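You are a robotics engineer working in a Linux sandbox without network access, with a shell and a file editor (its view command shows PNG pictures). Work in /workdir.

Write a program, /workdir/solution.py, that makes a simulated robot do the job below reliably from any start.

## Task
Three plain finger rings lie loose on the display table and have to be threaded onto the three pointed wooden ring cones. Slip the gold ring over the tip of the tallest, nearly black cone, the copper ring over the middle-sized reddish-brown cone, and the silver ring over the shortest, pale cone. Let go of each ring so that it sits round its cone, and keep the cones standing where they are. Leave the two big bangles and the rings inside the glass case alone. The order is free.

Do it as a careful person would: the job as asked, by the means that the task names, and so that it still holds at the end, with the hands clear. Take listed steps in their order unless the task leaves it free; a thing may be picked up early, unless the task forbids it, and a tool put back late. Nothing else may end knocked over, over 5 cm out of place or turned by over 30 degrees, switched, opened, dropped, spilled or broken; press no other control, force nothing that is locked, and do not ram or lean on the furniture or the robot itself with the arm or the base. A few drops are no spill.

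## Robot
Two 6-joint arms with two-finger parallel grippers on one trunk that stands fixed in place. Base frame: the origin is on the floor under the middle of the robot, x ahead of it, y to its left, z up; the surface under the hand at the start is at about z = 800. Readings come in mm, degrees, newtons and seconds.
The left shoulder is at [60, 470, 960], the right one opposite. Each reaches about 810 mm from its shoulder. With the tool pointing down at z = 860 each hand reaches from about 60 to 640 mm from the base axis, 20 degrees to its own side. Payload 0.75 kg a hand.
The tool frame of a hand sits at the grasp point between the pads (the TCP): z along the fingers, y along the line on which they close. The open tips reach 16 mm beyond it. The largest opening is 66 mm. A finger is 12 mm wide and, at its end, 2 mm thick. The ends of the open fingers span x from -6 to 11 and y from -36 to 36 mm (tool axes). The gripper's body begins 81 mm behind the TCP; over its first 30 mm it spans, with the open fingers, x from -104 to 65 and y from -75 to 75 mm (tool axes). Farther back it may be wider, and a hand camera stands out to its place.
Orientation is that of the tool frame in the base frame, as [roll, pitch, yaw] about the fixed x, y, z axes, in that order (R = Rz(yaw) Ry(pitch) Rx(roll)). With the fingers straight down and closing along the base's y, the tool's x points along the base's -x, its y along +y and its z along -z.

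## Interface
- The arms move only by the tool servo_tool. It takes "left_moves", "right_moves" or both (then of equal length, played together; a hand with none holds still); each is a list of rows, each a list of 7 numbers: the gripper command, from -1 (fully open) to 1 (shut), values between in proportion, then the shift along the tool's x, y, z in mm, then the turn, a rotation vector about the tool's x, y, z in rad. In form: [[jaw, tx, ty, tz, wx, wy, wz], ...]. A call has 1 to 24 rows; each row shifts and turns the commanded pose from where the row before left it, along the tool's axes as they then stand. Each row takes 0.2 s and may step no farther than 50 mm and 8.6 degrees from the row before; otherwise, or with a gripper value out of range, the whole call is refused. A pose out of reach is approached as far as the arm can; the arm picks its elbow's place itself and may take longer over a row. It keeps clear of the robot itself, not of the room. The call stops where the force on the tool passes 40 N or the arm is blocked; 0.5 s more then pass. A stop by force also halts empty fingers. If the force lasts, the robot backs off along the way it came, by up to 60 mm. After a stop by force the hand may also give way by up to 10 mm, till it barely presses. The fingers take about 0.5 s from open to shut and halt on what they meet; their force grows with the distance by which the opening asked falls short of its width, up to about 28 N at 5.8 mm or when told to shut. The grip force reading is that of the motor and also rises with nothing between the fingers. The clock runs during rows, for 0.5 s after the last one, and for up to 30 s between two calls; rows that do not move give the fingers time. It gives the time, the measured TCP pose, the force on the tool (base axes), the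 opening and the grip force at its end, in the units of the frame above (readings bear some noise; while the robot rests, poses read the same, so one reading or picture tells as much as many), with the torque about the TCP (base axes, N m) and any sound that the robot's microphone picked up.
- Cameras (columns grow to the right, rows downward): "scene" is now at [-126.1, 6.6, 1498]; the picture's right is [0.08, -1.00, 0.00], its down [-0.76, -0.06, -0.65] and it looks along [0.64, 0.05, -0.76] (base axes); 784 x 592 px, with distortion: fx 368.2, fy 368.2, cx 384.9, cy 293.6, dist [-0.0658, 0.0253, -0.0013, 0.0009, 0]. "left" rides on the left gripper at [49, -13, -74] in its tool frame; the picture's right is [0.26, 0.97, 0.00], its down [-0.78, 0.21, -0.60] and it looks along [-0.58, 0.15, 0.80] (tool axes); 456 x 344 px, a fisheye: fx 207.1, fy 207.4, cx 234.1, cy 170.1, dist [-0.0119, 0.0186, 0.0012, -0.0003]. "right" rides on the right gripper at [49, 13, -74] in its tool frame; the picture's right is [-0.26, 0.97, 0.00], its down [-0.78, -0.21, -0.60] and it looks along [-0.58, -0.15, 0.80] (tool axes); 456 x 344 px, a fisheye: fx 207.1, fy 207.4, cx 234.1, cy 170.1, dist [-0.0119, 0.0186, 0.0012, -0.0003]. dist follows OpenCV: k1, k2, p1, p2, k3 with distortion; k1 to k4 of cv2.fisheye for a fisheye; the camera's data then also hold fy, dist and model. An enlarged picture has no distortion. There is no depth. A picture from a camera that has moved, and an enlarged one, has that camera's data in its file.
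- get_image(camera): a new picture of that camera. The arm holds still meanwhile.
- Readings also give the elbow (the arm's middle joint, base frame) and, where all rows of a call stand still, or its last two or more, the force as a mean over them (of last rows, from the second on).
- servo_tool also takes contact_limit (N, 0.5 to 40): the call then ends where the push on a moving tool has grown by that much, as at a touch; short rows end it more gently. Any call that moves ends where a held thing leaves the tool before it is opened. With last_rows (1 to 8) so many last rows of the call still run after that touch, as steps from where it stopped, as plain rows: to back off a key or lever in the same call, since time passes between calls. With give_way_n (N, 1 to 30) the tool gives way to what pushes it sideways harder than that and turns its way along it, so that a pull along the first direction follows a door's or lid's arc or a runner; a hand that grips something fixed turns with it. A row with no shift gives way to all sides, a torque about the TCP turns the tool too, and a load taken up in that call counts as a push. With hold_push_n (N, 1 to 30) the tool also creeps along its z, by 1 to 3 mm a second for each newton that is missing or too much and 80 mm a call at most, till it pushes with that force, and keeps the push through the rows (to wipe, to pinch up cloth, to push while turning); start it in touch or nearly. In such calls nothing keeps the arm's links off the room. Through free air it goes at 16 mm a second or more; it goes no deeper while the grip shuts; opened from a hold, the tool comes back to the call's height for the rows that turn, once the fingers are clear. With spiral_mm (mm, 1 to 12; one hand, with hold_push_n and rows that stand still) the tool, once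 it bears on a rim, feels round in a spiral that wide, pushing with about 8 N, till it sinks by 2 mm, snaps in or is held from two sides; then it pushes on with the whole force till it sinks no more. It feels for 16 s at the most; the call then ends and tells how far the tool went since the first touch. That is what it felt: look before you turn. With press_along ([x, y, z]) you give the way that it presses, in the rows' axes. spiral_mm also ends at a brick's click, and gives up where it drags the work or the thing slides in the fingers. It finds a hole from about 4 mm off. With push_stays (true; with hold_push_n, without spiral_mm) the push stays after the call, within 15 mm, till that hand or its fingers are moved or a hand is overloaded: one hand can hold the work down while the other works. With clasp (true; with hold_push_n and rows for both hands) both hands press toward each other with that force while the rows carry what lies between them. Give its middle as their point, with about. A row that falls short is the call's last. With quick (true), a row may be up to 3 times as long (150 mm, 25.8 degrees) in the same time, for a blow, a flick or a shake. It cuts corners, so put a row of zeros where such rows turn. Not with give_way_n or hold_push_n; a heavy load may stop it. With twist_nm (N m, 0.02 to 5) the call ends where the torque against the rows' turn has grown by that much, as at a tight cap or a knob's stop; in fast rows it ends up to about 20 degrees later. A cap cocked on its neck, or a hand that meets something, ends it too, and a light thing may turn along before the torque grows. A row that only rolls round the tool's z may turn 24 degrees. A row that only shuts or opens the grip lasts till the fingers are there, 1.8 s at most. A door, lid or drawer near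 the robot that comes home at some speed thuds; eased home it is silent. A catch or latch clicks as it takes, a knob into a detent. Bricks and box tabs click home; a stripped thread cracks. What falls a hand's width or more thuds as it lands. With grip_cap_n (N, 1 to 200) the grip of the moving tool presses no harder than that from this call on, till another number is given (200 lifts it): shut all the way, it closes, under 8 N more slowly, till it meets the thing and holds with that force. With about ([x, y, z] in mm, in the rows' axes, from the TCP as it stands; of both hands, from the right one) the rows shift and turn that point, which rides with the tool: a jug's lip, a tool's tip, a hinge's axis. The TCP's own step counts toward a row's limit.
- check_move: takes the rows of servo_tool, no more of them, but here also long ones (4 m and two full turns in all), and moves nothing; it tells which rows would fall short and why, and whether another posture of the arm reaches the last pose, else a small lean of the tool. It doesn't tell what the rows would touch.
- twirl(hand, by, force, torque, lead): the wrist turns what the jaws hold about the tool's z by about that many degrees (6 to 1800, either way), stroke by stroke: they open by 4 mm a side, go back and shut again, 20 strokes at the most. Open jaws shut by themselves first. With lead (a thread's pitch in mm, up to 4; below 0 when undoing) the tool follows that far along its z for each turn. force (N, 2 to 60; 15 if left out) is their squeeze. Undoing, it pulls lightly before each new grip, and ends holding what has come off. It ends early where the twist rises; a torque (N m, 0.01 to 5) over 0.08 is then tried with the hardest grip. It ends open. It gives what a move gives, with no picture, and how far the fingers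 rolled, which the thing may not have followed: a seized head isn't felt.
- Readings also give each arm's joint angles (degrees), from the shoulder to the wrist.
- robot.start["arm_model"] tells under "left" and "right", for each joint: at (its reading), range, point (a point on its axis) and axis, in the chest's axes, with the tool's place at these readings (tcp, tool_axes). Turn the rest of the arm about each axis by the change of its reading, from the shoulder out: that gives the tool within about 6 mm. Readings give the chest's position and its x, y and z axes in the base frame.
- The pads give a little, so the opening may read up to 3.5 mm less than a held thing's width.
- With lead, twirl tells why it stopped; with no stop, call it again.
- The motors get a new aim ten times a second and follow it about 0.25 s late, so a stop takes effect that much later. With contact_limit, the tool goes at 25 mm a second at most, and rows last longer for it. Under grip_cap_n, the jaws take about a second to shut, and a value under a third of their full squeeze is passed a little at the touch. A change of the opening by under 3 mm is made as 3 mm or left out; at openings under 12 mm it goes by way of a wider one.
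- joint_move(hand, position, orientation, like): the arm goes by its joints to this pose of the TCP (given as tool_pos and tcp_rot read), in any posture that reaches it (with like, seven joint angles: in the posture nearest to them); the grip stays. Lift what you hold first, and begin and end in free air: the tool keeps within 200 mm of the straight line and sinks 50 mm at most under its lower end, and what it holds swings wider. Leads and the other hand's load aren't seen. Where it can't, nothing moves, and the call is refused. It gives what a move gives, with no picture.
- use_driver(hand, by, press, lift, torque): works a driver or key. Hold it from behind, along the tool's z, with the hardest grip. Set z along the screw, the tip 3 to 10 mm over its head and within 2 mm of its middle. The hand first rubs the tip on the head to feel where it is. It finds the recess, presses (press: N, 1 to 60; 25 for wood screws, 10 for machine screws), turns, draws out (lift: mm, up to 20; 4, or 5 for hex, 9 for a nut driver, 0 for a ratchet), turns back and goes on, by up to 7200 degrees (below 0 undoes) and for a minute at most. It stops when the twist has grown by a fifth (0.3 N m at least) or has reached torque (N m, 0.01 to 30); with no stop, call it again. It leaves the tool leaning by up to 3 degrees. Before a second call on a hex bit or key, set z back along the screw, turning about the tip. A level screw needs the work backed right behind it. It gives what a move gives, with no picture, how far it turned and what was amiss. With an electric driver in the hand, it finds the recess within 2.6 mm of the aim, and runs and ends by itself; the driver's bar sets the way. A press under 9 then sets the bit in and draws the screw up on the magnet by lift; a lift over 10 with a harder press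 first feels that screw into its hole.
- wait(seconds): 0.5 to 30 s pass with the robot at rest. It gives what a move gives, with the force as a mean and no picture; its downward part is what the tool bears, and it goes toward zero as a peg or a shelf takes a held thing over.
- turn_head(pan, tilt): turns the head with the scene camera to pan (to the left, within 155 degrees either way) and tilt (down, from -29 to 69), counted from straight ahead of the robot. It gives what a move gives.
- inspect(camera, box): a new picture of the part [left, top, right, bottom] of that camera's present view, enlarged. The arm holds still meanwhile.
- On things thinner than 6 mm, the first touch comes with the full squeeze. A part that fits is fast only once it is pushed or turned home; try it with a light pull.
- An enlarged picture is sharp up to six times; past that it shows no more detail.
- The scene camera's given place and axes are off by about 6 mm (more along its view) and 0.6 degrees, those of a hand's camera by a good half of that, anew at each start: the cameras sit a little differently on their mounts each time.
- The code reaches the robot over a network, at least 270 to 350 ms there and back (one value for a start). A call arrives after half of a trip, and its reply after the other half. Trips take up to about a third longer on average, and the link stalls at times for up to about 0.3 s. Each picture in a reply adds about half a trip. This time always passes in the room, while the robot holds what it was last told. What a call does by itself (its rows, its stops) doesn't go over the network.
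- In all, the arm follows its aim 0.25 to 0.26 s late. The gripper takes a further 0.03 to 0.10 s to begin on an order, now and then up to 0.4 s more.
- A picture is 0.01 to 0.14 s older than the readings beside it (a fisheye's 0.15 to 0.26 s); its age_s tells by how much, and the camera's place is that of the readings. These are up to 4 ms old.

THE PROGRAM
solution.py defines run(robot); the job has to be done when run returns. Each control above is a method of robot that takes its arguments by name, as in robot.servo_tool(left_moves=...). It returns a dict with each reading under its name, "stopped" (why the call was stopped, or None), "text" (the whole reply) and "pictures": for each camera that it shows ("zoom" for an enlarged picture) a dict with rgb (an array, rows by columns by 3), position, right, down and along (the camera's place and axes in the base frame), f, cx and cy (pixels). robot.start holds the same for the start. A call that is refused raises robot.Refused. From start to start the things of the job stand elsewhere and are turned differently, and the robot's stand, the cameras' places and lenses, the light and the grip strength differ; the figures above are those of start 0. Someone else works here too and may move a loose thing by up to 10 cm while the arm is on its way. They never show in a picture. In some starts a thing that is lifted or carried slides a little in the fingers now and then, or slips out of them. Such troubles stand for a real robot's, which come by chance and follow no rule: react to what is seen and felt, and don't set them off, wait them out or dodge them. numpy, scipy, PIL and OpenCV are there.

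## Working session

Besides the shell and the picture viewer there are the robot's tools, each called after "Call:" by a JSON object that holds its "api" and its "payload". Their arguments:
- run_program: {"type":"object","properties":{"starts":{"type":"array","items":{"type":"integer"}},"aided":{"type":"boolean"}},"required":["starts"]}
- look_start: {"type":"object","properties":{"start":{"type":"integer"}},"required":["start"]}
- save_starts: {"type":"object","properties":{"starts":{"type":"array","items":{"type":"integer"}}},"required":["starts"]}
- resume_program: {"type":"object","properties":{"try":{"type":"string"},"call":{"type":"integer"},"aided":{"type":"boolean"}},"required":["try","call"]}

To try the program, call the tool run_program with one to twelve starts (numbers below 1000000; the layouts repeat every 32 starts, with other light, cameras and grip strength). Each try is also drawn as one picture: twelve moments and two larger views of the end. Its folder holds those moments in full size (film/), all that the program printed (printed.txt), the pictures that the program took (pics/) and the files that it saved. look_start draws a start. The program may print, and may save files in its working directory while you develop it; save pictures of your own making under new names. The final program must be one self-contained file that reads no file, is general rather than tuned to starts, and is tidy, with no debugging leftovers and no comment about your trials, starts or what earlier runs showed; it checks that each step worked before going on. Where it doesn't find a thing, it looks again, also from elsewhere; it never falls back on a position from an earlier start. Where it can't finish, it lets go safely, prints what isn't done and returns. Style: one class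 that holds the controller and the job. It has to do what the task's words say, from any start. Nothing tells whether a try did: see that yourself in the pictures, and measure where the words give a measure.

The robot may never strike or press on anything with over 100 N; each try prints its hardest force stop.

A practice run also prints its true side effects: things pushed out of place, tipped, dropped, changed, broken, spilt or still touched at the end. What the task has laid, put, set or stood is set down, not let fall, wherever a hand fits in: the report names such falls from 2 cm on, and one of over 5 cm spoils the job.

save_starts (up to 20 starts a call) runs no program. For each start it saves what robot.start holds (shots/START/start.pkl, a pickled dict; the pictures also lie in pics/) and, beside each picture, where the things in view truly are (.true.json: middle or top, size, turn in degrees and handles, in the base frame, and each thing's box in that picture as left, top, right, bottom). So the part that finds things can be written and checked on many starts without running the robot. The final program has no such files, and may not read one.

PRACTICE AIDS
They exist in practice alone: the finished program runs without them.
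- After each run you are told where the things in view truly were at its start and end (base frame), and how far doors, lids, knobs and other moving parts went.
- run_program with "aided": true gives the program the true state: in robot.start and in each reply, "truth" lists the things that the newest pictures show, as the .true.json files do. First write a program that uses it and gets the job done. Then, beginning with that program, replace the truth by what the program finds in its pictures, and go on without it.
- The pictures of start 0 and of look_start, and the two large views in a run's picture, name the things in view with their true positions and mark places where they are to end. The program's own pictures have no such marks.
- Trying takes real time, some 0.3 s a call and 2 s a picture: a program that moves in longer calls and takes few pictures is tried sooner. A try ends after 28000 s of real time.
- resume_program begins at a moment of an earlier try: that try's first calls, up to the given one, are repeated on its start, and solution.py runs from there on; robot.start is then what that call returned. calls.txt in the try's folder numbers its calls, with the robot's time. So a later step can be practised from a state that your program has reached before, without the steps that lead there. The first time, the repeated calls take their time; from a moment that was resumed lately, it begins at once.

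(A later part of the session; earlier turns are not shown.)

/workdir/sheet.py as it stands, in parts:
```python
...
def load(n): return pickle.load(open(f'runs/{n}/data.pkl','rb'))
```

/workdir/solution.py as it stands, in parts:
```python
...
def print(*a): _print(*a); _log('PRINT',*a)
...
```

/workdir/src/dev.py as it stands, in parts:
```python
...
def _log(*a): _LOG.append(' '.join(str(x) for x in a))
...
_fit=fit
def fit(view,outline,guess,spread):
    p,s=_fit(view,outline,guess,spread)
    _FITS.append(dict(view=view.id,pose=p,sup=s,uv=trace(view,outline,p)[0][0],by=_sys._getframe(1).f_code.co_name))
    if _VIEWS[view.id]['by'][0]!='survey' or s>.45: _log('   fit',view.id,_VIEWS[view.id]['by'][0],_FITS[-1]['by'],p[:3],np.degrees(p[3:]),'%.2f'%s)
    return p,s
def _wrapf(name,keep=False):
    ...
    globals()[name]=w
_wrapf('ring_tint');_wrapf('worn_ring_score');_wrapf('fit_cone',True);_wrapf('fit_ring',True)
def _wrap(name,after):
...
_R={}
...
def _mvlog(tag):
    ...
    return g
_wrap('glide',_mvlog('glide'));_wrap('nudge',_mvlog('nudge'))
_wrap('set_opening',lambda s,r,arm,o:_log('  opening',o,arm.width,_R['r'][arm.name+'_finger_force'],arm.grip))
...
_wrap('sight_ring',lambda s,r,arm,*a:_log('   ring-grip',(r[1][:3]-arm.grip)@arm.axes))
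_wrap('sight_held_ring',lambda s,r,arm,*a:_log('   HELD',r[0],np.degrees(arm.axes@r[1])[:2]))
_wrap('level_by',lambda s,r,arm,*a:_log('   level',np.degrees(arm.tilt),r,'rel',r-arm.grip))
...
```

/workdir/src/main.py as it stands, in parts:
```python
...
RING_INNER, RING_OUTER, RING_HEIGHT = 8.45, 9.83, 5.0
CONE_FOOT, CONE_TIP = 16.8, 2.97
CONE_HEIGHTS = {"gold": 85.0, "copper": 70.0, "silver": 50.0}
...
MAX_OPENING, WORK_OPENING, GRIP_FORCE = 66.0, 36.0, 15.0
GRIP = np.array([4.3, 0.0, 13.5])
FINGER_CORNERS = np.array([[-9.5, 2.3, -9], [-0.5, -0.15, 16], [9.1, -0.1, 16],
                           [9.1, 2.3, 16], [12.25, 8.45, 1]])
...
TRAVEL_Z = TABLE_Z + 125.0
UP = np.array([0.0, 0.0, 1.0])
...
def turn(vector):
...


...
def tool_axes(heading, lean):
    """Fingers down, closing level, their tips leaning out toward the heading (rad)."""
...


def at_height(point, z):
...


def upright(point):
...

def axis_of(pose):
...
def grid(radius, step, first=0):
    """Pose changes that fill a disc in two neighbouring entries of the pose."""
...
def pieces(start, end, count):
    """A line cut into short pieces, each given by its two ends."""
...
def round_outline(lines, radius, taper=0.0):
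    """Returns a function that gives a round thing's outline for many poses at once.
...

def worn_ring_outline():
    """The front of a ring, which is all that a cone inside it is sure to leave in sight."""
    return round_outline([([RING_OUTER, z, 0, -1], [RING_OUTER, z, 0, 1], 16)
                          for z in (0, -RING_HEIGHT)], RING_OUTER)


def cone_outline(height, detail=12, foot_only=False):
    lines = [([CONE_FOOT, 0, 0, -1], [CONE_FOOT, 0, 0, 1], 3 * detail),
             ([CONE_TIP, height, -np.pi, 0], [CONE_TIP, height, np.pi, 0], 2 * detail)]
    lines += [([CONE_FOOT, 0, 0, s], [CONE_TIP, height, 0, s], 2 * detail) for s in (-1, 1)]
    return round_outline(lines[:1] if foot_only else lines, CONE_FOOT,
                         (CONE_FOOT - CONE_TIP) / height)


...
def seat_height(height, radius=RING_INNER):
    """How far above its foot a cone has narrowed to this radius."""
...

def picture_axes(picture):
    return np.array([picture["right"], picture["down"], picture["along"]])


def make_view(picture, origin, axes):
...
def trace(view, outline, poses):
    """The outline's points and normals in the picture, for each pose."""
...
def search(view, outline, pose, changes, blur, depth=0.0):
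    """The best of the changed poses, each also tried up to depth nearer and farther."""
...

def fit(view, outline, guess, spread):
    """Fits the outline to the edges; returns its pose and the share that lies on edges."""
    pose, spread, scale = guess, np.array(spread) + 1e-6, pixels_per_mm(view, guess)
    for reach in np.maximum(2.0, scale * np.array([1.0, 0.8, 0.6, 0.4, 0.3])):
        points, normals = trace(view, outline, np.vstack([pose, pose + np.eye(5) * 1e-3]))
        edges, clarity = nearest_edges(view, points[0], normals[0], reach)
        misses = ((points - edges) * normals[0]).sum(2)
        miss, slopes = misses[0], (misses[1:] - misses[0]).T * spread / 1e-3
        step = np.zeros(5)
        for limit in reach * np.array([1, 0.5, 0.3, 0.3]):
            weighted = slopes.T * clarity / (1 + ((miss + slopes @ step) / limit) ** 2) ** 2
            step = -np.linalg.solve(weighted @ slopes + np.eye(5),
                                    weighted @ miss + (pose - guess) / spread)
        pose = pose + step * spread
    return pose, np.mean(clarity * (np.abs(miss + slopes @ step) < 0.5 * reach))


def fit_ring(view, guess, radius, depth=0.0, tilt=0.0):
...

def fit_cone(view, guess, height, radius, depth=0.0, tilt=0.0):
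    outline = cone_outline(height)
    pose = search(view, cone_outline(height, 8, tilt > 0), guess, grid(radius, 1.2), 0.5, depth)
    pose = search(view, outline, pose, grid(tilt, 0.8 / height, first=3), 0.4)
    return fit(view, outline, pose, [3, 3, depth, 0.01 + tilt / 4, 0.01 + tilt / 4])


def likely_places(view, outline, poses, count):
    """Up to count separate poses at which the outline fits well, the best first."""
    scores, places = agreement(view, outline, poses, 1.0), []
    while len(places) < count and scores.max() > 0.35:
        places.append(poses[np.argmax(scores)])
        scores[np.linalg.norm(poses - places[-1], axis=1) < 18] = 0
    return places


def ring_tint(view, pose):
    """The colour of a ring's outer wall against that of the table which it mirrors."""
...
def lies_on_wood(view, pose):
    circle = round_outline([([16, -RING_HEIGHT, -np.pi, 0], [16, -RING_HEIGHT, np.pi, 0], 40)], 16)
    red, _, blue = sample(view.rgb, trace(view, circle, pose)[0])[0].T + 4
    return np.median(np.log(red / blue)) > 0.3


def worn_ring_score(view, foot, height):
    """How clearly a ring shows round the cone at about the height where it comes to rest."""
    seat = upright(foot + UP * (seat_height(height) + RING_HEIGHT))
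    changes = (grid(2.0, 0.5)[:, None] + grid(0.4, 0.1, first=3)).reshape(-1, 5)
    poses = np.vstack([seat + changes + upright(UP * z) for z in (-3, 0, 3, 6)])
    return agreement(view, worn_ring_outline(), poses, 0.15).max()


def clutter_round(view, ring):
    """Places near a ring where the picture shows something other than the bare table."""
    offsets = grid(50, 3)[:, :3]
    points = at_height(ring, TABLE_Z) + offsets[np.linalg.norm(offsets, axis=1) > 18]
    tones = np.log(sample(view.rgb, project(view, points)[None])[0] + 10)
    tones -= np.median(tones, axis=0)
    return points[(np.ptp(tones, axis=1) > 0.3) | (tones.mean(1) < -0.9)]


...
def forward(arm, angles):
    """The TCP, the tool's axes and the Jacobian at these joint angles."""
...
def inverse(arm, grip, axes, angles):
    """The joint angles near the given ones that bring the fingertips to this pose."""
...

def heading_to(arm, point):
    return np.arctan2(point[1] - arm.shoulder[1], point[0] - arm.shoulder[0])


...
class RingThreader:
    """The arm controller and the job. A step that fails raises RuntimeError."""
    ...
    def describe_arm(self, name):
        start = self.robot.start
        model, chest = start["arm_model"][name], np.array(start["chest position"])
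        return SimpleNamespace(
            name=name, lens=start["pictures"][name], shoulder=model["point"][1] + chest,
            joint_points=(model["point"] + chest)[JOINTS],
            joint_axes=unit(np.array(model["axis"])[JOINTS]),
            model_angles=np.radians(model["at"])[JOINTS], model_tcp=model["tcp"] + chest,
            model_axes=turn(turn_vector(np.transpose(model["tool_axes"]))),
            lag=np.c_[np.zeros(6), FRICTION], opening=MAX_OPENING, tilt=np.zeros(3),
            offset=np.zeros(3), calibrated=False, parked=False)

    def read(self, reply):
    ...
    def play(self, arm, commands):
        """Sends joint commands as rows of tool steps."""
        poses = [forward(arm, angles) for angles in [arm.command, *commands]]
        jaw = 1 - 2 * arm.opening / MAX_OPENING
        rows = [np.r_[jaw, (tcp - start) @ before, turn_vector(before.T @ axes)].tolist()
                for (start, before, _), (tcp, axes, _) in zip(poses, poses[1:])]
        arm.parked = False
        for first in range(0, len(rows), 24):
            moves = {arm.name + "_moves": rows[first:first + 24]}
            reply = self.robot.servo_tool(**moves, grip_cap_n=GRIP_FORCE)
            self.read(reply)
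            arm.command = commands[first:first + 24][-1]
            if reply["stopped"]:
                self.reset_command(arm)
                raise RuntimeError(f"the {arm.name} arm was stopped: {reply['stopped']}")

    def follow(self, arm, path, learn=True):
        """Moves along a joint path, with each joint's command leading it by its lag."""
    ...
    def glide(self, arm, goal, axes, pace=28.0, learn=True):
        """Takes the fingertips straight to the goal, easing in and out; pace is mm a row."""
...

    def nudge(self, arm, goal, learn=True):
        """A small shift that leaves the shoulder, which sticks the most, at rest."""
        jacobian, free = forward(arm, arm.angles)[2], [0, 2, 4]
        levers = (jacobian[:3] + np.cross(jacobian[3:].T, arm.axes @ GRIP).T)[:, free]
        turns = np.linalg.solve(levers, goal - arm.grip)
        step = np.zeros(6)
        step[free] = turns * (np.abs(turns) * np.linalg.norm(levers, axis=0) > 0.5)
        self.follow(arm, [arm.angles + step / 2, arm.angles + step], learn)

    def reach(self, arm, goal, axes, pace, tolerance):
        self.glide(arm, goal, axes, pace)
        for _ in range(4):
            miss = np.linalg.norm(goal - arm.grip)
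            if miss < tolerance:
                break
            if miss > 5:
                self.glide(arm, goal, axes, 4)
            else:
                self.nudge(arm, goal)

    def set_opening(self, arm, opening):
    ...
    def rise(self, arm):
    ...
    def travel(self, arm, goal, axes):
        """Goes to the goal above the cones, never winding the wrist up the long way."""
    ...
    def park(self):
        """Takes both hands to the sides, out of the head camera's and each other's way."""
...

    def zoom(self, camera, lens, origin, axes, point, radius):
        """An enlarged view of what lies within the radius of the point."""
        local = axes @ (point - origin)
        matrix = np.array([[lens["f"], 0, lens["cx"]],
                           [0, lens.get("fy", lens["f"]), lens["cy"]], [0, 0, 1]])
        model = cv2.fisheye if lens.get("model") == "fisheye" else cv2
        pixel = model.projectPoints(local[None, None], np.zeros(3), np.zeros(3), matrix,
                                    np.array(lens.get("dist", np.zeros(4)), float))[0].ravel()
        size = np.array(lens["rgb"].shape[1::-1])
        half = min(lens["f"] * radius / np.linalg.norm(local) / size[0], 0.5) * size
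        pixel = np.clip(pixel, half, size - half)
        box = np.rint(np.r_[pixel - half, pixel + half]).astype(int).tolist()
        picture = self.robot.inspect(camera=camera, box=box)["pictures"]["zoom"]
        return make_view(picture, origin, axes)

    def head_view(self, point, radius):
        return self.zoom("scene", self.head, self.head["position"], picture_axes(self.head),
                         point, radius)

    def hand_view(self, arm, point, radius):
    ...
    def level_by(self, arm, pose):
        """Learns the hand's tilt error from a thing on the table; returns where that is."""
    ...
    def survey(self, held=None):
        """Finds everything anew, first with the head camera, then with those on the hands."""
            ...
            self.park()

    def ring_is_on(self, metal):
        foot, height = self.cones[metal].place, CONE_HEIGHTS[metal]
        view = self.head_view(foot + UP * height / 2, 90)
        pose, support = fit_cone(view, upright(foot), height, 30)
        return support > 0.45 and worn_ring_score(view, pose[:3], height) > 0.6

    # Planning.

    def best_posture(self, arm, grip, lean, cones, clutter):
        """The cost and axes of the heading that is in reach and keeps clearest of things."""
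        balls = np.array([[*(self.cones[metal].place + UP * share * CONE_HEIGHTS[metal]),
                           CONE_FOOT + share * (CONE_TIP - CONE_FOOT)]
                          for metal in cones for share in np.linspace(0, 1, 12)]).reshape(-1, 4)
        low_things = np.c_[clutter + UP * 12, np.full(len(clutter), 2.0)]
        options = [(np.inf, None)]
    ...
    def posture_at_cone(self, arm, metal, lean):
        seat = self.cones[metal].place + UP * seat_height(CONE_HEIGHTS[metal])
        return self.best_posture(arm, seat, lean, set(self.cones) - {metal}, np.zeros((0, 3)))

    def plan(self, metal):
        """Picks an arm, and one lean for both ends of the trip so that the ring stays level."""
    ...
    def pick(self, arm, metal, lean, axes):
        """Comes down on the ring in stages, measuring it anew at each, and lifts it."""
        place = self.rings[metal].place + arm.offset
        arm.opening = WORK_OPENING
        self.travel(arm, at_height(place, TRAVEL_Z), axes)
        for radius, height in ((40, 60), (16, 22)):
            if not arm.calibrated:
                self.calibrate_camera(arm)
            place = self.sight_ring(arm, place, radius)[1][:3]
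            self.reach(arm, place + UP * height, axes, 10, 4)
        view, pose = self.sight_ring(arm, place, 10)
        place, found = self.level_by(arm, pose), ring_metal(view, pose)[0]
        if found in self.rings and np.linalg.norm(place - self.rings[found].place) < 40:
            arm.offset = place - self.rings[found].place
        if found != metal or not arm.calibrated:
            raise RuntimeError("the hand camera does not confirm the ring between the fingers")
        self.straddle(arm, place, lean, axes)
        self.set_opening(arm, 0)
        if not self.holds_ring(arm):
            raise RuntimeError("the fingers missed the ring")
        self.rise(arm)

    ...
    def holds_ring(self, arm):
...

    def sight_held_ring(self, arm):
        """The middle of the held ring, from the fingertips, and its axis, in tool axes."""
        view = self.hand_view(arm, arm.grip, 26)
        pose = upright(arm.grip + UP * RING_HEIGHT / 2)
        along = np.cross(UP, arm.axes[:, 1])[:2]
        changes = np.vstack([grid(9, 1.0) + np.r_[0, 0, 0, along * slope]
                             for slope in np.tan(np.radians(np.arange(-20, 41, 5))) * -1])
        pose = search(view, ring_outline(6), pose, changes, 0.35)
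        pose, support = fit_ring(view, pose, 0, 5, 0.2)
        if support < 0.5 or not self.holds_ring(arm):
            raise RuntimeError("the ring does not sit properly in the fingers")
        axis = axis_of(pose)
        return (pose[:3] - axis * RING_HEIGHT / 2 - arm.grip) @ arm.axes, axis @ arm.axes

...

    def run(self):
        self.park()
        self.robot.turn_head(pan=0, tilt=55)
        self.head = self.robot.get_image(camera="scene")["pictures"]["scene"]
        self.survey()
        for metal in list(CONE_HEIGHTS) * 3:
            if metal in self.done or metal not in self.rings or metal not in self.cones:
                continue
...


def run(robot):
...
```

View /workdir/v/a.png

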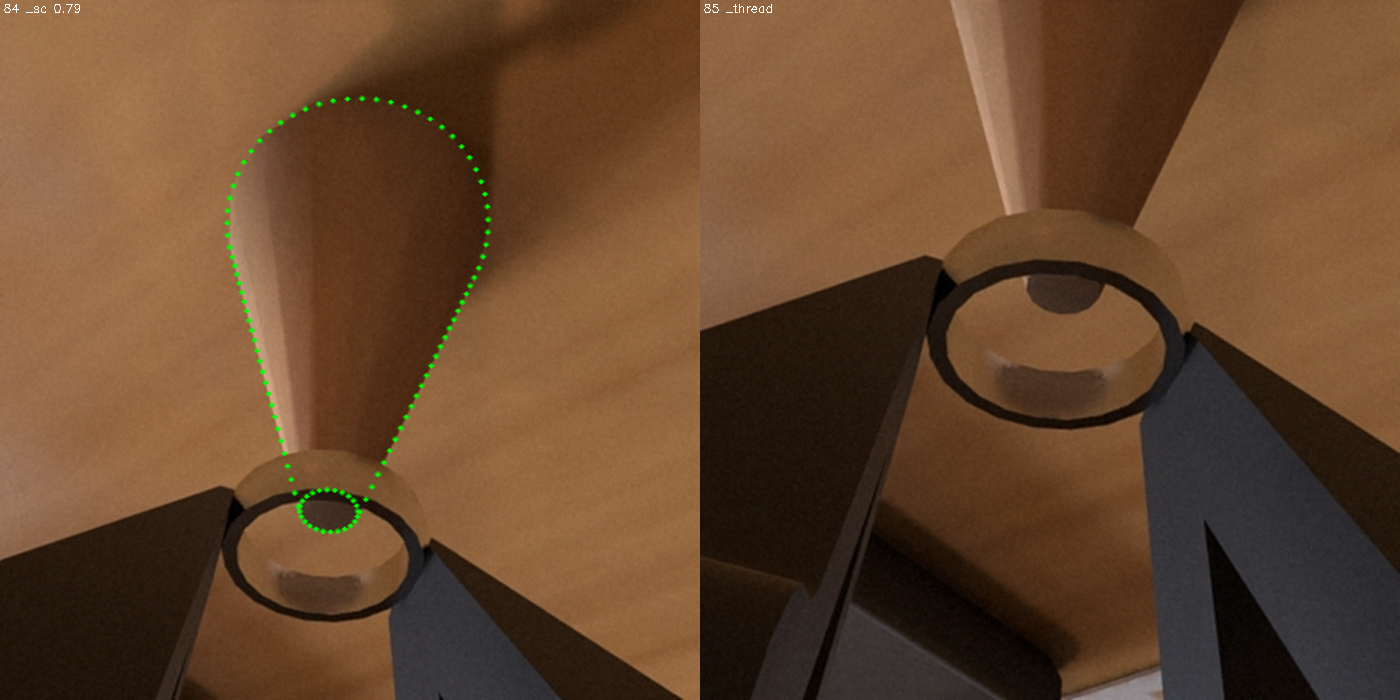

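```bash
cd /workdir && cat > src/exp5.py <<'E'

def _run(self):
    import pickle
    self.park(); rng=np.random.default_rng(1); D=[]
    for arm,p,lean in ((self.arms[0],[270,330,888],0),(self.arms[0],[450,30,853],.33),(self.arms[1],[400,-150,873],0)):
        p=np.array(p,float); axes=tool_axes(heading_to(arm,p),lean)
        if arm.name=='right': self.park()
        p[2]+=50
        self.travel(arm,p+UP*40,axes); self.glide(arm,p,axes,6)
        for mode in ('nudge','hop3','hop6','full'):
            for k in range(8):
                goal=p+rng.uniform(-1.5,1.5,3)
                jacobian, free = forward(arm, arm.angles)[2], [0, 2, 4]
                levers = (jacobian[:3] + np.cross(jacobian[3:].T, arm.axes @ GRIP).T)[:, free]
                step,lift,side=np.zeros((3,6)); step[free]=np.linalg.solve(levers,goal-arm.grip); lift[free]=np.linalg.solve(levers,UP*7); side[0]=.009
                q=arm.angles
                if mode=='full':
                    ax=forward(arm,q)[1]; step=inverse(arm,goal,ax,q)-q; lift=inverse(arm,goal+UP*14,ax,q)-q-step
                if mode=='nudge': self.nudge(arm,goal)
                else:
                    n={'hop3':3,'hop6':6,'full':5}[mode]
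                    self.follow(arm,[q+lift/2,q+lift,q+step+lift+side,q+step+lift+side,q+step+lift]+[q+step+lift*(1-i/n) for i in range(n+1)])
                g=arm.grip.copy(); lag=arm.command-arm.angles
                if k==7: self.play(arm,[arm.command]*8)
                D.append(dict(arm=arm.name,lean=lean,mode=mode,err=g-goal,lag=lag,creep=arm.grip-g,dq=arm.angles-q-step))
    pickle.dump(D,open('d.pkl','wb'))
RingThreader.run=_run
E
cat src/main.py src/exp5.py > solution.py; cat > t5.py <<'E'
import pickle,sys,glob,numpy as np
np.set_printoptions(precision=2,suppress=True,linewidth=200)
for f in sorted(glob.glob(f'runs/{sys.argv[1]}_*/d.pkl')):
    D=pickle.load(open(f,'rb')); print(f)
    for i in range(0,len(D),8):
        G=D[i:i+8]; e=np.array([g['err'] for g in G]); l=np.degrees([g['lag'] for g in G]); dq=np.degrees([g['dq'] for g in G])
        print(G[0]['arm'][0],G[0]['lean'],'%-5s'%G[0]['mode'],'first',e[0],'rms',np.sqrt((e[2:]**2).mean(0)),'lagsd',l[1:].std(0)[[0,1,2,4]],'dq',dq[1:].std(0)[[1,3]],'creep %.1f'%np.linalg.norm(G[-1]['creep']))
E
```

```text
(no output)
```

Call:
{"api": "run_program", "payload": {"starts": [0,1,4]}}

```text
start 0: the program ran to its end; ended at 405 s after 121 calls; force stops 0; side effects: none; picture: runs/015_start0/film.png
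truly, at the start (base frame, mm): plain ring middle [277.0, 258.0, 802.0], turned 36.0 degrees; ring cone middle [253.0, 373.0, 842.0], turned 170.0 degrees; plain ring middle [374.0, 73.0, 802.0], turned -41.0 degrees; ring cone middle [395.0, 165.0, 835.0], turned 64.0 degrees; plain ring middle [354.0, -44.0, 802.0], turned 49.0 degrees; ring cone middle [448.0, 36.0, 825.0], turned 47.0 degrees; jewellery tray middle [522.0, -160.0, 808.0], turned -90.0 degrees; copper bangle middle [520.0, 270.0, 806.0], turned -90.0 degrees; silver bangle middle [520.0, 370.0, 806.0], turned -90.0 degrees; ring box lid middle [525.0, 490.0, 829.0], turned -96.0 degrees; round palm bag middle [714.0, 31.0, 819.0], turned -90.0 degrees; ring box middle [525.0, 490.0, 816.0], turned -96.0 degrees; ring box lid middle [525.0, 580.0, 829.0], turned -82.0 degrees
truly, at the end (base frame, mm): plain ring middle [277.0, 258.0, 802.0], turned 36.0 degrees; ring cone middle [253.0, 373.0, 842.0], turned 170.0 degrees; plain ring middle [374.0, 73.0, 802.0], turned -41.0 degrees; ring cone middle [395.0, 165.0, 835.0], turned 64.0 degrees; plain ring middle [354.0, -44.0, 802.0], turned 49.0 degrees; ring cone middle [448.0, 36.0, 825.0], turned 47.0 degrees; jewellery tray middle [522.0, -160.0, 808.0], turned -90.0 degrees; sponge middle [520.0, -400.0, 816.0]; ring box lid middle [525.0, 490.0, 829.0], turned -96.0 degrees; ring box middle [525.0, 490.0, 816.0], turned -96.0 degrees; ring box lid middle [525.0, 580.0, 829.0], turned -82.0 degrees; silver bangle middle [520.0, 370.0, 806.0], turned -90.0 degrees; ring box middle [525.0, 580.0, 816.0], turned -82.0 degrees; basket lid middle [750.0, -170.0, 863.0], turned -90.0 degrees; small basket middle [749.0, -177.0, 828.0], turned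 -90.0 degrees; round palm bag middle [714.0, 31.0, 819.0], turned -90.0 degrees

start 1: the program ran to its end; ended at 401 s after 121 calls; force stops 0; side effects: none; picture: runs/015_start1/film.png
truly, at the start (base frame, mm): plain ring middle [392.0, 51.0, 802.0], turned 147.0 degrees; ring cone middle [434.0, 241.0, 842.0], turned 177.0 degrees; plain ring middle [265.0, 6.0, 802.0], turned -33.0 degrees; ring cone middle [477.0, -19.0, 835.0], turned 88.0 degrees; plain ring middle [253.0, -114.0, 802.0], turned -100.0 degrees; ring cone middle [281.0, -232.0, 825.0], turned 137.0 degrees; jewellery tray middle [522.0, -160.0, 808.0], turned -90.0 degrees; copper bangle middle [520.0, 78.0, 806.0], turned -90.0 degrees; sponge middle [520.0, -400.0, 816.0]; silver bangle middle [520.0, 178.0, 806.0], turned -90.0 degrees; ring box lid middle [525.0, 298.0, 829.0], turned -96.0 degrees; ring box middle [525.0, 298.0, 816.0], turned -96.0 degrees
truly, at the end (base frame, mm): plain ring middle [392.0, 51.0, 802.0], turned 147.0 degrees; ring cone middle [434.0, 241.0, 842.0], turned 177.0 degrees; plain ring middle [265.0, 6.0, 802.0], turned -33.0 degrees; ring cone middle [477.0, -19.0, 835.0], turned 88.0 degrees; plain ring middle [253.0, -114.0, 802.0], turned -100.0 degrees; ring cone middle [281.0, -232.0, 825.0], turned 137.0 degrees; jewellery tray middle [522.0, -160.0, 808.0], turned -90.0 degrees; copper bangle middle [520.0, 78.0, 806.0], turned -90.0 degrees; sponge middle [520.0, -400.0, 816.0]; ring box lid middle [525.0, 388.0, 829.0], turned -82.0 degrees; ring box middle [525.0, 388.0, 816.0], turned -82.0 degrees; ring box lid middle [525.0, 298.0, 829.0], turned -96.0 degrees; basket lid middle [750.0, -170.0, 863.0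], turned -90.0 degrees; small basket middle [749.0, -177.0, 828.0], turned -90.0 degrees; ring box middle [525.0, 298.0, 816.0], turned -96.0 degrees; silver bangle middle [520.0, 178.0, 806.0], turned -90.0 degrees

start 4: the program ran to its end; ended at 407 s after 121 calls; force stops 0; side effects: none; picture: runs/015_start4/film.png
truly, at the start (base frame, mm): plain ring middle [269.0, 99.0, 802.0], turned -171.0 degrees; ring cone middle [350.0, 256.0, 842.0], turned 43.0 degrees; plain ring middle [260.0, -165.0, 802.0], turned 124.0 degrees; ring cone middle [288.0, -18.0, 835.0], turned -24.0 degrees; plain ring middle [257.0, -316.0, 802.0], turned 85.0 degrees; ring cone middle [393.0, -133.0, 825.0], turned 131.0 degrees; copper bangle middle [467.0, 100.0, 806.0], turned -90.0 degrees; silver bangle middle [467.0, 200.0, 806.0], turned -90.0 degrees; jewellery tray middle [522.0, -210.0, 808.0], turned -90.0 degrees; ring box lid middle [472.0, 320.0, 829.0], turned -96.0 degrees; ring box middle [472.0, 320.0, 816.0], turned -96.0 degrees; sponge middle [520.0, -450.0, 816.0]; ring box lid middle [472.0, 410.0, 829.0], turned -82.0 degrees; ring box middle [472.0, 410.0, 816.0], turned -82.0 degrees; round palm bag middle [714.0, -19.0, 819.0], turned -90.0 degrees
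truly, at the end (base frame, mm): plain ring middle [269.0, 99.0, 802.0], turned -171.0 degrees; ring cone middle [350.0, 256.0, 842.0], turned 43.0 degrees; plain ring middle [260.0, -165.0, 802.0], turned 124.0 degrees; ring cone middle [288.0, -18.0, 835.0], turned -24.0 degrees; plain ring middle [257.0, -316.0, 802.0], turned 85.0 degrees; ring cone middle [393.0, -133.0, 825.0], turned 131.0 degrees; jewellery tray middle [522.0, -210.0, 808.0], turned -90.0 degrees; ring box lid middle [472.0, 410.0, 829.0], turned -82.0 degrees; copper bangle middle [467.0, 100.0, 806.0], turned -90.0 degrees; ring box middle [472.0, 410.0, 816.0], turned -82.0 degrees; ring box lid middle [472.0, 320.0, 829.0], turned -96.0 degrees; ring box middle [472.0, 320.0, 816.0], turned -96.0 degrees; sponge middle [520.0, -450.0, 816.0]; round palm bag middle [714.0, -19.0, 819.0], turned -90.0 degrees; basket lid middle [750.0, -220.0, 863.0], turned -90.0 degrees; silver bangle middle [467.0, 200.0, 806.0], turned -90.0 degrees
```

```bash
cd /workdir && python t5.py 015
```

```text
runs/015_start0/d.pkl
l 0 nudge first [-0.03  0.99 -1.12] rms [0.63 0.52 0.53] lagsd [0.11 0.04 0.28 0.2 ] dq [0.04 0.08] creep 0.0
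l 0 hop3  first [0.14 0.81 0.59] rms [0.39 0.84 0.54] lagsd [0.11 0.05 0.06 0.07] dq [0.06 0.07] creep 0.1
l 0 hop6  first [1.19 0.56 0.5 ] rms [0.7  0.51 0.55] lagsd [0.06 0.03 0.06 0.13] dq [0.03 0.07] creep 0.0
l 0 full  first [ 0.35 -0.3  -0.18] rms [0.35 0.34 0.68] lagsd [0.08 0.14 0.11 0.16] dq [0.17 0.05] creep 0.0
l 0.33 nudge first [ 0.35  0.61 -0.71] rms [1.16 0.9  2.31] lagsd [0.11 0.11 0.38 0.2 ] dq [0.11 0.09] creep 0.0
l 0.33 hop3  first [1.07 0.5  1.06] rms [0.87 0.65 1.49] lagsd [0.06 0.04 0.21 0.24] dq [0.04 0.06] creep 0.0
l 0.33 hop6  first [ 0.45 -0.53  1.16] rms [0.5  0.84 1.19] lagsd [0.05 0.05 0.2  0.14] dq [0.05 0.09] creep 0.0
l 0.33 full  first [-1.48 -0.24 -5.11] rms [0.45 0.7  1.63] lagsd [0.04 0.16 0.24 0.21] dq [0.21 0.11] creep 0.0
r 0 nudge first [-1.02  0.23 -1.32] rms [1.3  1.17 1.57] lagsd [0.14 0.06 0.45 0.35] dq [0.06 0.04] creep 0.0
r 0 hop3  first [0.43 0.69 0.35] rms [0.34 0.62 1.37] lagsd [0.07 0.05 0.23 0.22] dq [0.05 0.05] creep 0.0
r 0 hop6  first [ 0.76 -0.38  1.19] rms [0.39 0.43 1.46] lagsd [0.05 0.02 0.22 0.27] dq [0.02 0.06] creep 0.0
r 0 full  first [0.51 0.4  0.51] rms [0.53 0.71 1.24] lagsd [0.08 0.08 0.28 0.28] dq [0.11 0.07] creep 0.1
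runs/015_start1/d.pkl
l 0 nudge first [-0.27 -2.02 -0.36] rms [0.62 0.73 0.63] lagsd [0.08 0.04 0.31 0.25] dq [0.04 0.05] creep 0.0
l 0 hop3  first [ 0.32 -0.24  1.65] rms [0.46 0.19 0.75] lagsd [0.12 0.02 0.1  0.11] dq [0.02 0.05] creep 0.0
l 0 hop6  first [ 0.05 -0.01  0.38] rms [1.13 0.82 0.38] lagsd [0.15 0.03 0.08 0.1 ] dq [0.03 0.07] creep 0.1
l 0 full  first [ 0.68 -0.26 -3.  ] rms [0.53 0.54 0.5 ] lagsd [0.1  0.18 0.14 0.16] dq [0.23 0.11] creep 0.1
l 0.33 nudge first [-0.08  1.38 -1.11] rms [0.91 0.49 1.57] lagsd [0.11 0.07 0.42 0.38] dq [0.07 0.08] creep 0.0
l 0.33 hop3  first [0.32 0.82 1.06] rms [0.3  0.81 1.5 ] lagsd [0.05 0.03 0.25 0.24] dq [0.04 0.12] creep 0.1
l 0.33 hop6  first [-0.96  0.2  -1.55] rms [0.48 1.01 1.51] lagsd [0.05 0.03 0.23 0.21] dq [0.03 0.14] creep 0.0
l 0.33 full  first [ 1.1  -0.25 -1.72] rms [0.5  0.74 2.06] lagsd [0.06 0.16 0.2  0.19] dq [0.18 0.16] creep 0.0
r 0 nudge first [-0.22  1.6  -0.16] rms [0.43 0.57 0.85] lagsd [0.12 0.03 0.45 0.37] dq [0.03 0.08] creep 0.0
r 0 hop3  first [0.91 0.25 0.85] rms [0.59 0.5  0.91] lagsd [0.06 0.05 0.08 0.06] dq [0.05 0.04] creep 0.0
r 0 hop6  first [-0.52 -1.55 -2.09] rms [0.44 0.46 0.94] lagsd [0.04 0.04 0.18 0.22] dq [0.04 0.01] creep 0.0
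r 0 full  first [-0.    0.39 -1.72] rms [0.36 0.58 1.36] lagsd [0.07 0.15 0.11 0.09] dq [0.12 0.04] creep 0.0
runs/015_start4/d.pkl
l 0 nudge first [ 0.34 -0.54  0.72] rms [0.76 1.08 0.9 ] lagsd [0.14 0.03 0.24 0.19] dq [0.03 0.09] creep 0.0
l 0 hop3  first [ 2.22 -0.49  2.8 ] rms [0.75 0.47 0.93] lagsd [0.13 0.03 0.12 0.07] dq [0.03 0.05] creep 0.0
l 0 hop6  first [ 1.48 -0.7   1.32] rms [0.64 0.64 0.98] lagsd [0.14 0.05 0.19 0.22] dq [0.05 0.07] creep 0.0
l 0 full  first [ 0.38 -0.01 -1.45] rms [0.52 1.11 1.  ] lagsd [0.17 0.17 0.15 0.21] dq [0.21 0.1 ] creep 0.1
l 0.33 nudge first [-0.41  2.8   0.29] rms [1.03 1.15 2.25] lagsd [0.09 0.02 0.23 0.28] dq [0.02 0.1 ] creep 0.0
l 0.33 hop3  first [ 0.17 -0.84  1.16] rms [0.74 0.48 1.28] lagsd [0.05 0.04 0.22 0.22] dq [0.04 0.14] creep 0.0
l 0.33 hop6  first [ 0.49  0.58 -0.24] rms [0.61 0.61 1.36] lagsd [0.08 0.03 0.2  0.23] dq [0.03 0.1 ] creep 0.0
l 0.33 full  first [ 0.96  2.28 -0.8 ] rms [0.73 0.96 2.2 ] lagsd [0.04 0.05 0.31 0.25] dq [0.12 0.14] creep 0.0
r 0 nudge first [ 0.71 -0.8  -2.07] rms [0.45 0.63 0.52] lagsd [0.13 0.03 0.28 0.28] dq [0.03 0.14] creep 0.0
r 0 hop3  first [0.94 0.8  2.13] rms [0.71 0.9  1.09] lagsd [0.06 0.02 0.21 0.22] dq [0.02 0.07] creep 0.0
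r 0 hop6  first [ 0.49 -0.65 -1.62] rms [0.39 0.9  0.93] lagsd [0.06 0.05 0.2  0.22] dq [0.05 0.04] creep 0.0
r 0 full  first [-0.28  0.23 -2.16] rms [0.88 1.19 2.4 ] lagsd [0.1  0.19 0.25 0.21] dq [0.25 0.05] creep 0.1
```

```bash
cd /workdir && cat > t6.py <<'E'
import pickle,sys,glob,numpy as np
sys.path.insert(0,'src'); from main import *
np.set_printoptions(precision=2,suppress=True,linewidth=220)
for st in (0,1):
    D=pickle.load(open(f'runs/015_start{st}/d.pkl','rb')); s=RingThreader(SimpleNamespace(start=pickle.load(open(f'shots/{st}/start.pkl','rb'))))
    for i in (32,64):
        G=D[i+8:i+24]; l=np.degrees([g['lag'] for g in G]); dq=np.degrees([g['dq'] for g in G])
        print(st,i,'elbow lag',l[:,2]); print('     wrist lag',l[:,4]); print('     dq e',dq[:,2])
E
python t6.py
```

```text
0 32 elbow lag [ 0.39  0.32  0.15  0.48  0.76  0.62  0.41  0.19  0.46  0.5   0.37  0.44  0.3   0.18  0.11 -0.12]
     wrist lag [-0.23 -0.09 -0.04 -0.25 -0.74 -0.38 -0.52 -0.12 -0.16 -0.37 -0.21 -0.32 -0.37 -0.29 -0.1   0.03]
     dq e [-0.32 -0.15  0.07 -0.29 -0.48 -0.2   0.07  0.27 -0.08 -0.1   0.07 -0.02  0.12  0.21  0.22  0.39]
0 64 elbow lag [ 0.19  0.05 -0.22  0.51  0.39  0.38  0.36  0.25  0.54 -0.12  0.14 -0.38  0.34  0.05  0.04 -0.23]
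     wrist lag [-0.26 -0.31  0.12 -0.61 -0.48 -0.35 -0.52 -0.29 -0.62  0.   -0.24  0.23 -0.65 -0.24 -0.21  0.15]
     dq e [-0.02  0.13  0.36 -0.48 -0.21 -0.13 -0.08  0.06 -0.25  0.48  0.07  0.57 -0.33  0.07  0.06  0.31]
1 32 elbow lag [ 0.56  0.51  0.78  0.78  0.44  0.29  1.08  0.49  0.18  0.24  0.48  0.37  0.21  0.04 -0.23 -0.05]
     wrist lag [-0.34 -0.22 -0.54 -0.57 -0.32 -0.03 -0.79 -0.23 -0.01 -0.09 -0.53 -0.3  -0.15 -0.13  0.13  0.11]
     dq e [-0.06  0.   -0.27 -0.18  0.21  0.3  -0.57  0.19  0.43  0.25 -0.06  0.07  0.21  0.32  0.5   0.17]
1 64 elbow lag [0.72 0.99 0.92 0.99 0.86 0.88 1.06 1.1  0.48 1.01 0.96 0.46 0.77 0.54 0.75 0.74]
     wrist lag [-0.39 -0.61 -0.63 -0.69 -0.55 -0.75 -0.69 -0.71 -0.34 -0.76 -0.71 -0.18 -0.57 -0.17 -0.47 -0.51]
     dq e [-0.13 -0.35 -0.15 -0.17  0.01 -0.01 -0.19 -0.17  0.5  -0.19 -0.07  0.44 -0.    0.23 -0.05 -0.03]
```

```bash
cd /workdir && cp src/main.py src/main_v1.py && python - <<'E'
s=open('src/main.py').read()
def cut(s,a,b,new=''):
    i=s.index(a); j=s.index(b,i); return s[:i]+new+s[j:]
s=s.replace('CONE_FOOT, CONE_TIP = 16.8, 2.97','CONE_FOOT, CONE_TIP, CONE_FACETS = 17.0, 3.0, 14')
s=cut(s,'def worn_ring_outline','def cone_outline')
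s=cut(s,'def cone_outline','def picture_axes','''def cone_outline(height, detail=12):
    """The cone as a smooth one, a little inside the corners of its facets."""
    foot, tip = 0.988 * CONE_FOOT, 0.988 * CONE_TIP
    lines = [([foot, 0, 0, -1], [foot, 0, 0, 1], 3 * detail),
             ([tip, height, -np.pi, 0], [tip, height, np.pi, 0], detail)]
    lines += [([foot, 0, 0, side], [tip, height, 0, side], 2 * detail) for side in (-1, 1)]
    return round_outline(lines, foot, (foot - tip) / height)


def rigid_outline(parts):
    def outline(_, poses):
        turns = turn(np.cross(UP, axis_of(poses)))
        return np.einsum("nij,pkj->npki", turns, parts) + poses[:, None, None, :3]
    return outline


def finger_outline(opening):
    corners = FINGER_CORNERS + [0, opening / 2, 0] - GRIP
    finger = np.vstack([pieces(corners[i], corners[i + 1], 12)[1:-1] for i in (0, 1, 3)])
    return rigid_outline(np.vstack([finger, finger * [1, -1, 1]]))


def behind_ring(view, points, ring):
    """Which of the points the ring's band hides."""
    rays, axis = points - view.origin, axis_of(ring)
    rims = ring[:3] - view.origin - np.outer([0, RING_HEIGHT], axis)
    radii = [np.linalg.norm(rays * (rim @ axis / (rays @ axis))[:, None] - rim, axis=1)
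             for rim in rims]
    return (np.min(radii, 0) < RING_OUTER + 0.7) & (np.max(radii, 0) > RING_INNER - 0.7)


def facet_outline(view, pose, height, phase, ring):
    """The exact outline of a faceted cone near this pose, without what the ring hides."""
    angles = (np.arange(CONE_FACETS + 1) + phase) * 2 * np.pi / CONE_FACETS
    spokes = np.c_[np.cos(angles), np.sin(angles), 0 * angles]
    foot, tip = spokes * CONE_FOOT, spokes * CONE_TIP + UP * height
    tilt = turn(np.cross(UP, axis_of(pose)))
    normals = np.cross(foot[1:] - foot[:-1], tip[1:] - foot[1:])
    facing = (normals * ((view.origin - pose[:3]) @ tilt - foot[1:])).sum(1) > 0
    parts = np.vstack(
        [pieces(tip[k], tip[k + 1], 2) for k in range(CONE_FACETS)]
        + [pieces(foot[k], foot[k + 1], 8) for k in np.flatnonzero(facing)]
        + [pieces(foot[k], tip[k], 36) for k in np.flatnonzero(facing != np.roll(facing, 1))])
    return rigid_outline(parts[~behind_ring(view, parts.mean(1) @ tilt.T + pose[:3], ring)])


''')
s=s.replace('def fit(view, outline, guess, spread):','def fit(view, outline, guess, spread, slack=0.5):').replace('< 0.5 * reach))','< slack * reach))')
s=cut(s,'def fit_cone','def likely_places','''def fit_cone(view, guess, height, radius, depth=0.0, tilt=0.0):
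    outline, tilts = cone_outline(height), grid(tilt, 2.5 / height, first=3)
    changes = (grid(radius, 1.8)[:, None] + tilts).reshape(-1, 5)
    pose = search(view, cone_outline(height, 5), guess, changes, 0.8)
    pose = search(view, outline, pose, grid(2.4, 0.6), 0.3, depth)
    pose = search(view, outline, pose, grid(tilt / 2, 0.6 / height, first=3), 0.3)
    return fit(view, outline, pose, [3, 3, depth, 0.01 + tilt / 4, 0.01 + tilt / 4])


def fit_facets(view, pose, height, ring):
    """Refines a cone's pose, above all its distance, by finding how its facets are turned."""
    fits = [fit(view, facet_outline(view, pose, height, phase, ring), pose,
                [3, 3, 3, 0.02, 0.02], 0.15) for phase in np.arange(0, 1, 0.1)]
    return max(fits, key=lambda result: result[1])[0]


''')
s=cut(s,'def worn_ring_score','def clutter_round')
s=s.replace('return np.median(np.log(red / blue)) > 0.3','return np.median(np.log(red / blue)) > 0.4')
s=cut(s,'    def zoom(','    def head_view','''    def zoom(self, camera, lens, origin, axes, points, radius):
        """An enlarged view of what lies within the radius of one or more points."""
        local = (np.atleast_2d(points) - origin) @ axes.T
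        matrix = np.array([[lens["f"], 0, lens["cx"]],
                           [0, lens.get("fy", lens["f"]), lens["cy"]], [0, 0, 1]])
        model = cv2.fisheye if lens.get("model") == "fisheye" else cv2
        pixels = model.projectPoints(local[:, None], np.zeros(3), np.zeros(3), matrix,
                                     np.array(lens.get("dist", np.zeros(4)), float))[0][:, 0]
        margins = lens["f"] * radius / np.linalg.norm(local, axis=1, keepdims=True)
        low, high = (pixels - margins).min(0), (pixels + margins).max(0)
        size = np.array(lens["rgb"].shape[1::-1])
        half = min((high - low).max() / size[0], 1) * size / 2
        middle = np.clip((low + high) / 2, half, size - half)
        box = np.rint(np.r_[middle - half, middle + half]).astype(int).tolist()
        picture = self.robot.inspect(camera=camera, box=box)["pictures"]["zoom"]
        return make_view(picture, origin, axes)

''')
s=cut(s,'    def ring_is_on','    # Planning','''    def ring_is_on(self, metal):
        foot, height = self.cones[metal].place, CONE_HEIGHTS[metal]
        view = self.head_view(foot + UP * height / 2, 90)
        tip = fit_cone(view, upright(foot), height, 4)[0][:3] + UP * height
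        ring, support = fit_ring(view, upright(tip + UP * RING_HEIGHT), 3)
        return support > 0.5 and np.linalg.norm(ring[:2] - tip[:2]) < RING_INNER - CONE_TIP

''')
s=s.replace('''        seat = self.cones[metal].place + UP * seat_height(CONE_HEIGHTS[metal])
        return self.best_posture(arm, seat,''','''        tip = self.cones[metal].place + UP * CONE_HEIGHTS[metal]
        return self.best_posture(arm, tip,''')
s=s.replace('grip_cap_n=GRIP_FORCE','grip_cap_n=arm.squeeze').replace('offset=np.zeros(3), calibrated','squeeze=GRIP_FORCE, offset=np.zeros(3), calibrated')
s=cut(s,'    def nudge(','    def reach(','''    def nudge(self, arm, goal, learn=True):
        step = fine_step(arm, goal - arm.grip, 0.5)
        self.follow(arm, [arm.angles + step / 2, arm.angles + step], learn)

    def hop(self, arm, goal, learn=True):
        """Lifts a little, shifts over the goal and comes straight down on it."""
        lift, end = fine_step(arm, UP * 7), arm.angles + fine_step(arm, goal - arm.grip)
        # The waist always takes a run-up from the same side, which makes its lag repeat.
        aside = end + lift + [0.009, 0, 0, 0, 0, 0]
        path = [arm.angles + lift / 2, arm.angles + lift, aside, aside, end + lift]
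        self.follow(arm, path + [end + lift * share for share in np.linspace(1, 0, 5)], learn)

''')
s=s.replace('''def heading_to(''','''def fine_step(arm, shift, least=0.0):
    """Joint steps for a small shift that leave the shoulder, which sticks the most, at rest."""
    jacobian, free, step = forward(arm, arm.angles)[2], [0, 2, 4], np.zeros(6)
    levers = (jacobian[:3] + np.cross(jacobian[3:].T, arm.axes @ GRIP).T)[:, free]
    turns = np.linalg.solve(levers, shift)
    step[free] = turns * (np.abs(turns) * np.linalg.norm(levers, axis=0) > least)
    return step


def heading_to(''')
s=cut(s,'    def sight_held_ring','    def run(self)','''    def held_ring(self, arm, view):
        """The pose of the ring in the fingers, sought more widely if it has slid."""
        top, axis = arm.held @ arm.axes.T
        pose, support = fit_ring(view, np.r_[arm.grip + top, axis[:2] / axis[2]], 1, 3, 0.05)
        if support < 0.8:
            along = np.cross(UP, arm.axes[:, 1])[:2]
            fits = [fit_ring(view, np.r_[arm.grip + top, along * slope], 8, 8, 0.1)
                    for slope in np.tan(np.radians(np.arange(-36, 37, 9)))]
            pose, support = max([(pose, support), *fits], key=lambda result: result[1])
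        if support < 0.55 or not self.holds_ring(arm):
            raise RuntimeError("the ring does not sit properly in the fingers")
        arm.held = np.array([pose[:3] - arm.grip, axis_of(pose)]) @ arm.axes
        return pose

    def sight_cone(self, arm, foot, height, radius, tilt=0.0):
        """The cone's pose, and where the held ring's underside is as seen from its tip."""
        view = self.hand_view(arm, [foot, arm.grip], radius + 18)
        ring = self.held_ring(arm, view)
        cone, support = fit_cone(view, upright(foot), height, radius, min(radius, 14), tilt)
        if support < 0.5:
            raise RuntimeError("the cone is not where it was seen")
        cone = fit_facets(view, cone, height, ring)
        return cone, ring[:3] - axis_of(ring) * RING_HEIGHT - cone[:3] - axis_of(cone) * height

    def thread(self, arm, metal, lean):
        height, foot = CONE_HEIGHTS[metal], self.cones[metal].place + arm.offset
        axes = self.posture_at_cone(arm, metal, lean)[1]
        if axes is None:
            raise RuntimeError("the cone is out of reach")
        self.travel(arm, at_height(foot, TRAVEL_Z), axes)
        for radius, tilt, gap in ((30, 0.1, 28), (8, 0.03, 5)):
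            cone, offset = self.sight_cone(arm, foot, height, radius, tilt)
            foot = self.level_by(arm, cone)
            self.reach(arm, foot + UP * (height + gap + RING_HEIGHT) - axes @ arm.held[0], axes, 6, 3)
        self.set_on_tip(arm, foot, height)
        self.rise(arm)

''')
s=s.replace('''        self.set_opening(arm, 0)
        if not self.holds''','''        self.set_opening(arm, 0)
        arm.held = np.array([UP * RING_HEIGHT / 2, UP]) @ arm.axes
        if not self.holds''')
open('src/main.py','w').write(s)
d=open('src/dev.py').read()
d=d.replace("def fit(view,outline,guess,spread):\n    p,s=_fit(view,outline,guess,spread)\n","def fit(view,outline,guess,spread,slack=.5):\n    p,s=_fit(view,outline,guess,spread,slack)\n    if slack<.5:\n        if _FITS[-1]['by']=='facets':\n            if _FITS[-1]['sup']>=s: return p,s\n            _FITS.pop()\n        _FITS.append(dict(view=view.id,pose=p,sup=s,uv=trace(view,outline,p)[0][0],by='facets')); return p,s\n")
d=d.replace("_wrapf('worn_ring_score');","")
d=d.replace("_wrap('nudge',_mvlog('nudge'))","_wrap('nudge',_mvlog('nudge'));_wrap('hop',_mvlog('hop'))")
d=d.replace("_wrap('sight_held_ring',lambda s,r,arm,*a:_log('   HELD',r[0],np.degrees(arm.axes@r[1])[:2]))","_wrap('sight_cone',lambda s,r,arm,*a:_log('   CONE',len(_VIEWS)-1,r[0][:3],np.degrees(r[0][3:]),'%.2f'%_FITS[-1]['sup'],'off',r[1],'held',arm.held[0],np.degrees(arm.axes@arm.held[1])[:2]))")
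open('src/dev.py','w').write(d)
E
cat > src/exp6.py <<'E'

def _set(self,arm,foot,height):
    for k,(force,aim) in enumerate([(4,-2.5),(15,-1.5),(4,-2.5),(15,-1.5),(4,-.5),(15,0),(4,2),(15,2)]):
        arm.squeeze=force; self.set_opening(arm,0)
        if k: self.nudge(arm,arm.grip+UP*5)
        cone,offset=self.sight_cone(arm,foot,height,4); foot=self.level_by(arm,cone)
        self.hop(arm,arm.grip-offset+UP*3)
        cone,offset=self.sight_cone(arm,foot,height,4); foot=self.level_by(arm,cone)
        for n in range(6):
            h0=arm.held[0]
            self.hop(arm,arm.grip-offset+UP*aim,aim>0)
            cone,offset=self.sight_cone(arm,foot,height,4)
            if np.linalg.norm(offset[:2])<1.3 and offset[2]<max(aim,0)+1: break
        F=_R['r'][arm.name+'_wrist_force']; g=arm.grip
        self.set_opening(arm,30)
        view=self.hand_view(arm,[foot,arm.grip],22)
        ring,sup=fit_ring(view,upright(foot+UP*(height+5)),4,3,.05)
        c2=fit_facets(view,fit_cone(view,upright(foot),height,4,4)[0],height,ring)
        o2=ring[:3]-axis_of(ring)*5-c2[:3]-axis_of(c2)*height
        _log('REL',height,'lean %.0f'%np.degrees(np.arccos(-arm.axes[2,2])),force,aim,'n',n,'off',offset,'->',o2,'%.2f'%sup,'tilt',np.degrees(cone[3:]-c2[3:]),'slid',arm.held[0]-h0,'rt',np.degrees(arm.axes@arm.held[1])[:2],'arm',arm.grip-g)
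        if sup<.5 or np.linalg.norm(o2[:2])>2.2: return
        if arm.grip[2]<ring[2]-4.5: self.nudge(arm,ring[:3]-UP*2.5)
        arm.held=np.array([ring[:3]-arm.grip,UP])@arm.axes
RingThreader.set_on_tip=_set
def _run(self):
    self.park(); self.robot.turn_head(pan=0, tilt=55); self.head = self.robot.get_image(camera="scene")["pictures"]["scene"]
    for metal in ['silver','copper','gold']*2:
        if metal in self.done: continue
        self.survey()
        try:
            arm, lean, axes = self.plan(metal); arm.squeeze=15
            self.pick(arm, metal, lean, axes); self.done.add(metal)
            self.thread(arm, metal, lean)
        except RuntimeError as e:
            print(metal,e); self.set_opening(arm,36)
    self.park(); [self.ring_is_on(m) for m in self.cones]
RingThreader.run=_run
E
cat src/main.py src/exp6.py src/dev.py > solution.py; python t1.py | grep -v "^    " | cut -c1-250
```

```text
006_start1 3.0 s (591, 784, 3) 1.5607476171886776 Rc [264.   1.] 0.93 Rs [ 253. -119.] 0.88 Rg [391.  47.] 0.91 Cc [477. -22.] 0.97 Cs [ 283. -238.] 0.88 Cg [431. 238.] 0.98
006_start4 3.2 s (591, 784, 3) 1.5590443073430167 Rs [ 260. -325.] 0.82 Rc [ 264. -174.] 0.87 Rg [273.  90.] 0.94 Cc [292. -27.] 0.96 Cs [ 397. -143.] 0.88 Cg [355. 247.] 0.99
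006_start20 3.0 s (591, 784, 3) 1.5503176937376875 Rs [ 338. -331.] 0.71 Rc [348. -24.] 0.90 Rg [287. 158.] 0.90 Cs [ 470. -142.] 0.89 Cg [402. 236.] 0.99 Cc [336.  76.] 0.92
006_start23 5.0 s (591, 784, 3) 1.5520939321095308 Rs [ 275. -393.] 0.67 Rc [ 312. -175.] 0.79 Rg [247.  43.] 0.93 Cs [ 419. -274.] 0.93 Cc [433. -36.] 0.98 Cg [387. 145.] 1.00
004_start2 4.7 s (591, 784, 3) 1.6950325813233345 Rs [ 289. -379.] 0.78 Rc [ 247. -130.] 0.92 Rg [378. 154.] 0.78 Cg [399.  20.] 1.00 Cc [385. -51.] 0.92 Cs [ 402. -227.] 0.84
004_start3 5.2 s (591, 784, 3) 1.6918562501135546 Rc [277.  29.] 0.85 Rs [290. -30.] 0.84 Rg [275. 241.] 0.91 Cg [383. 351.] 0.99 Cc [405. 165.] 0.95 Cs [392.  51.] 0.85
```

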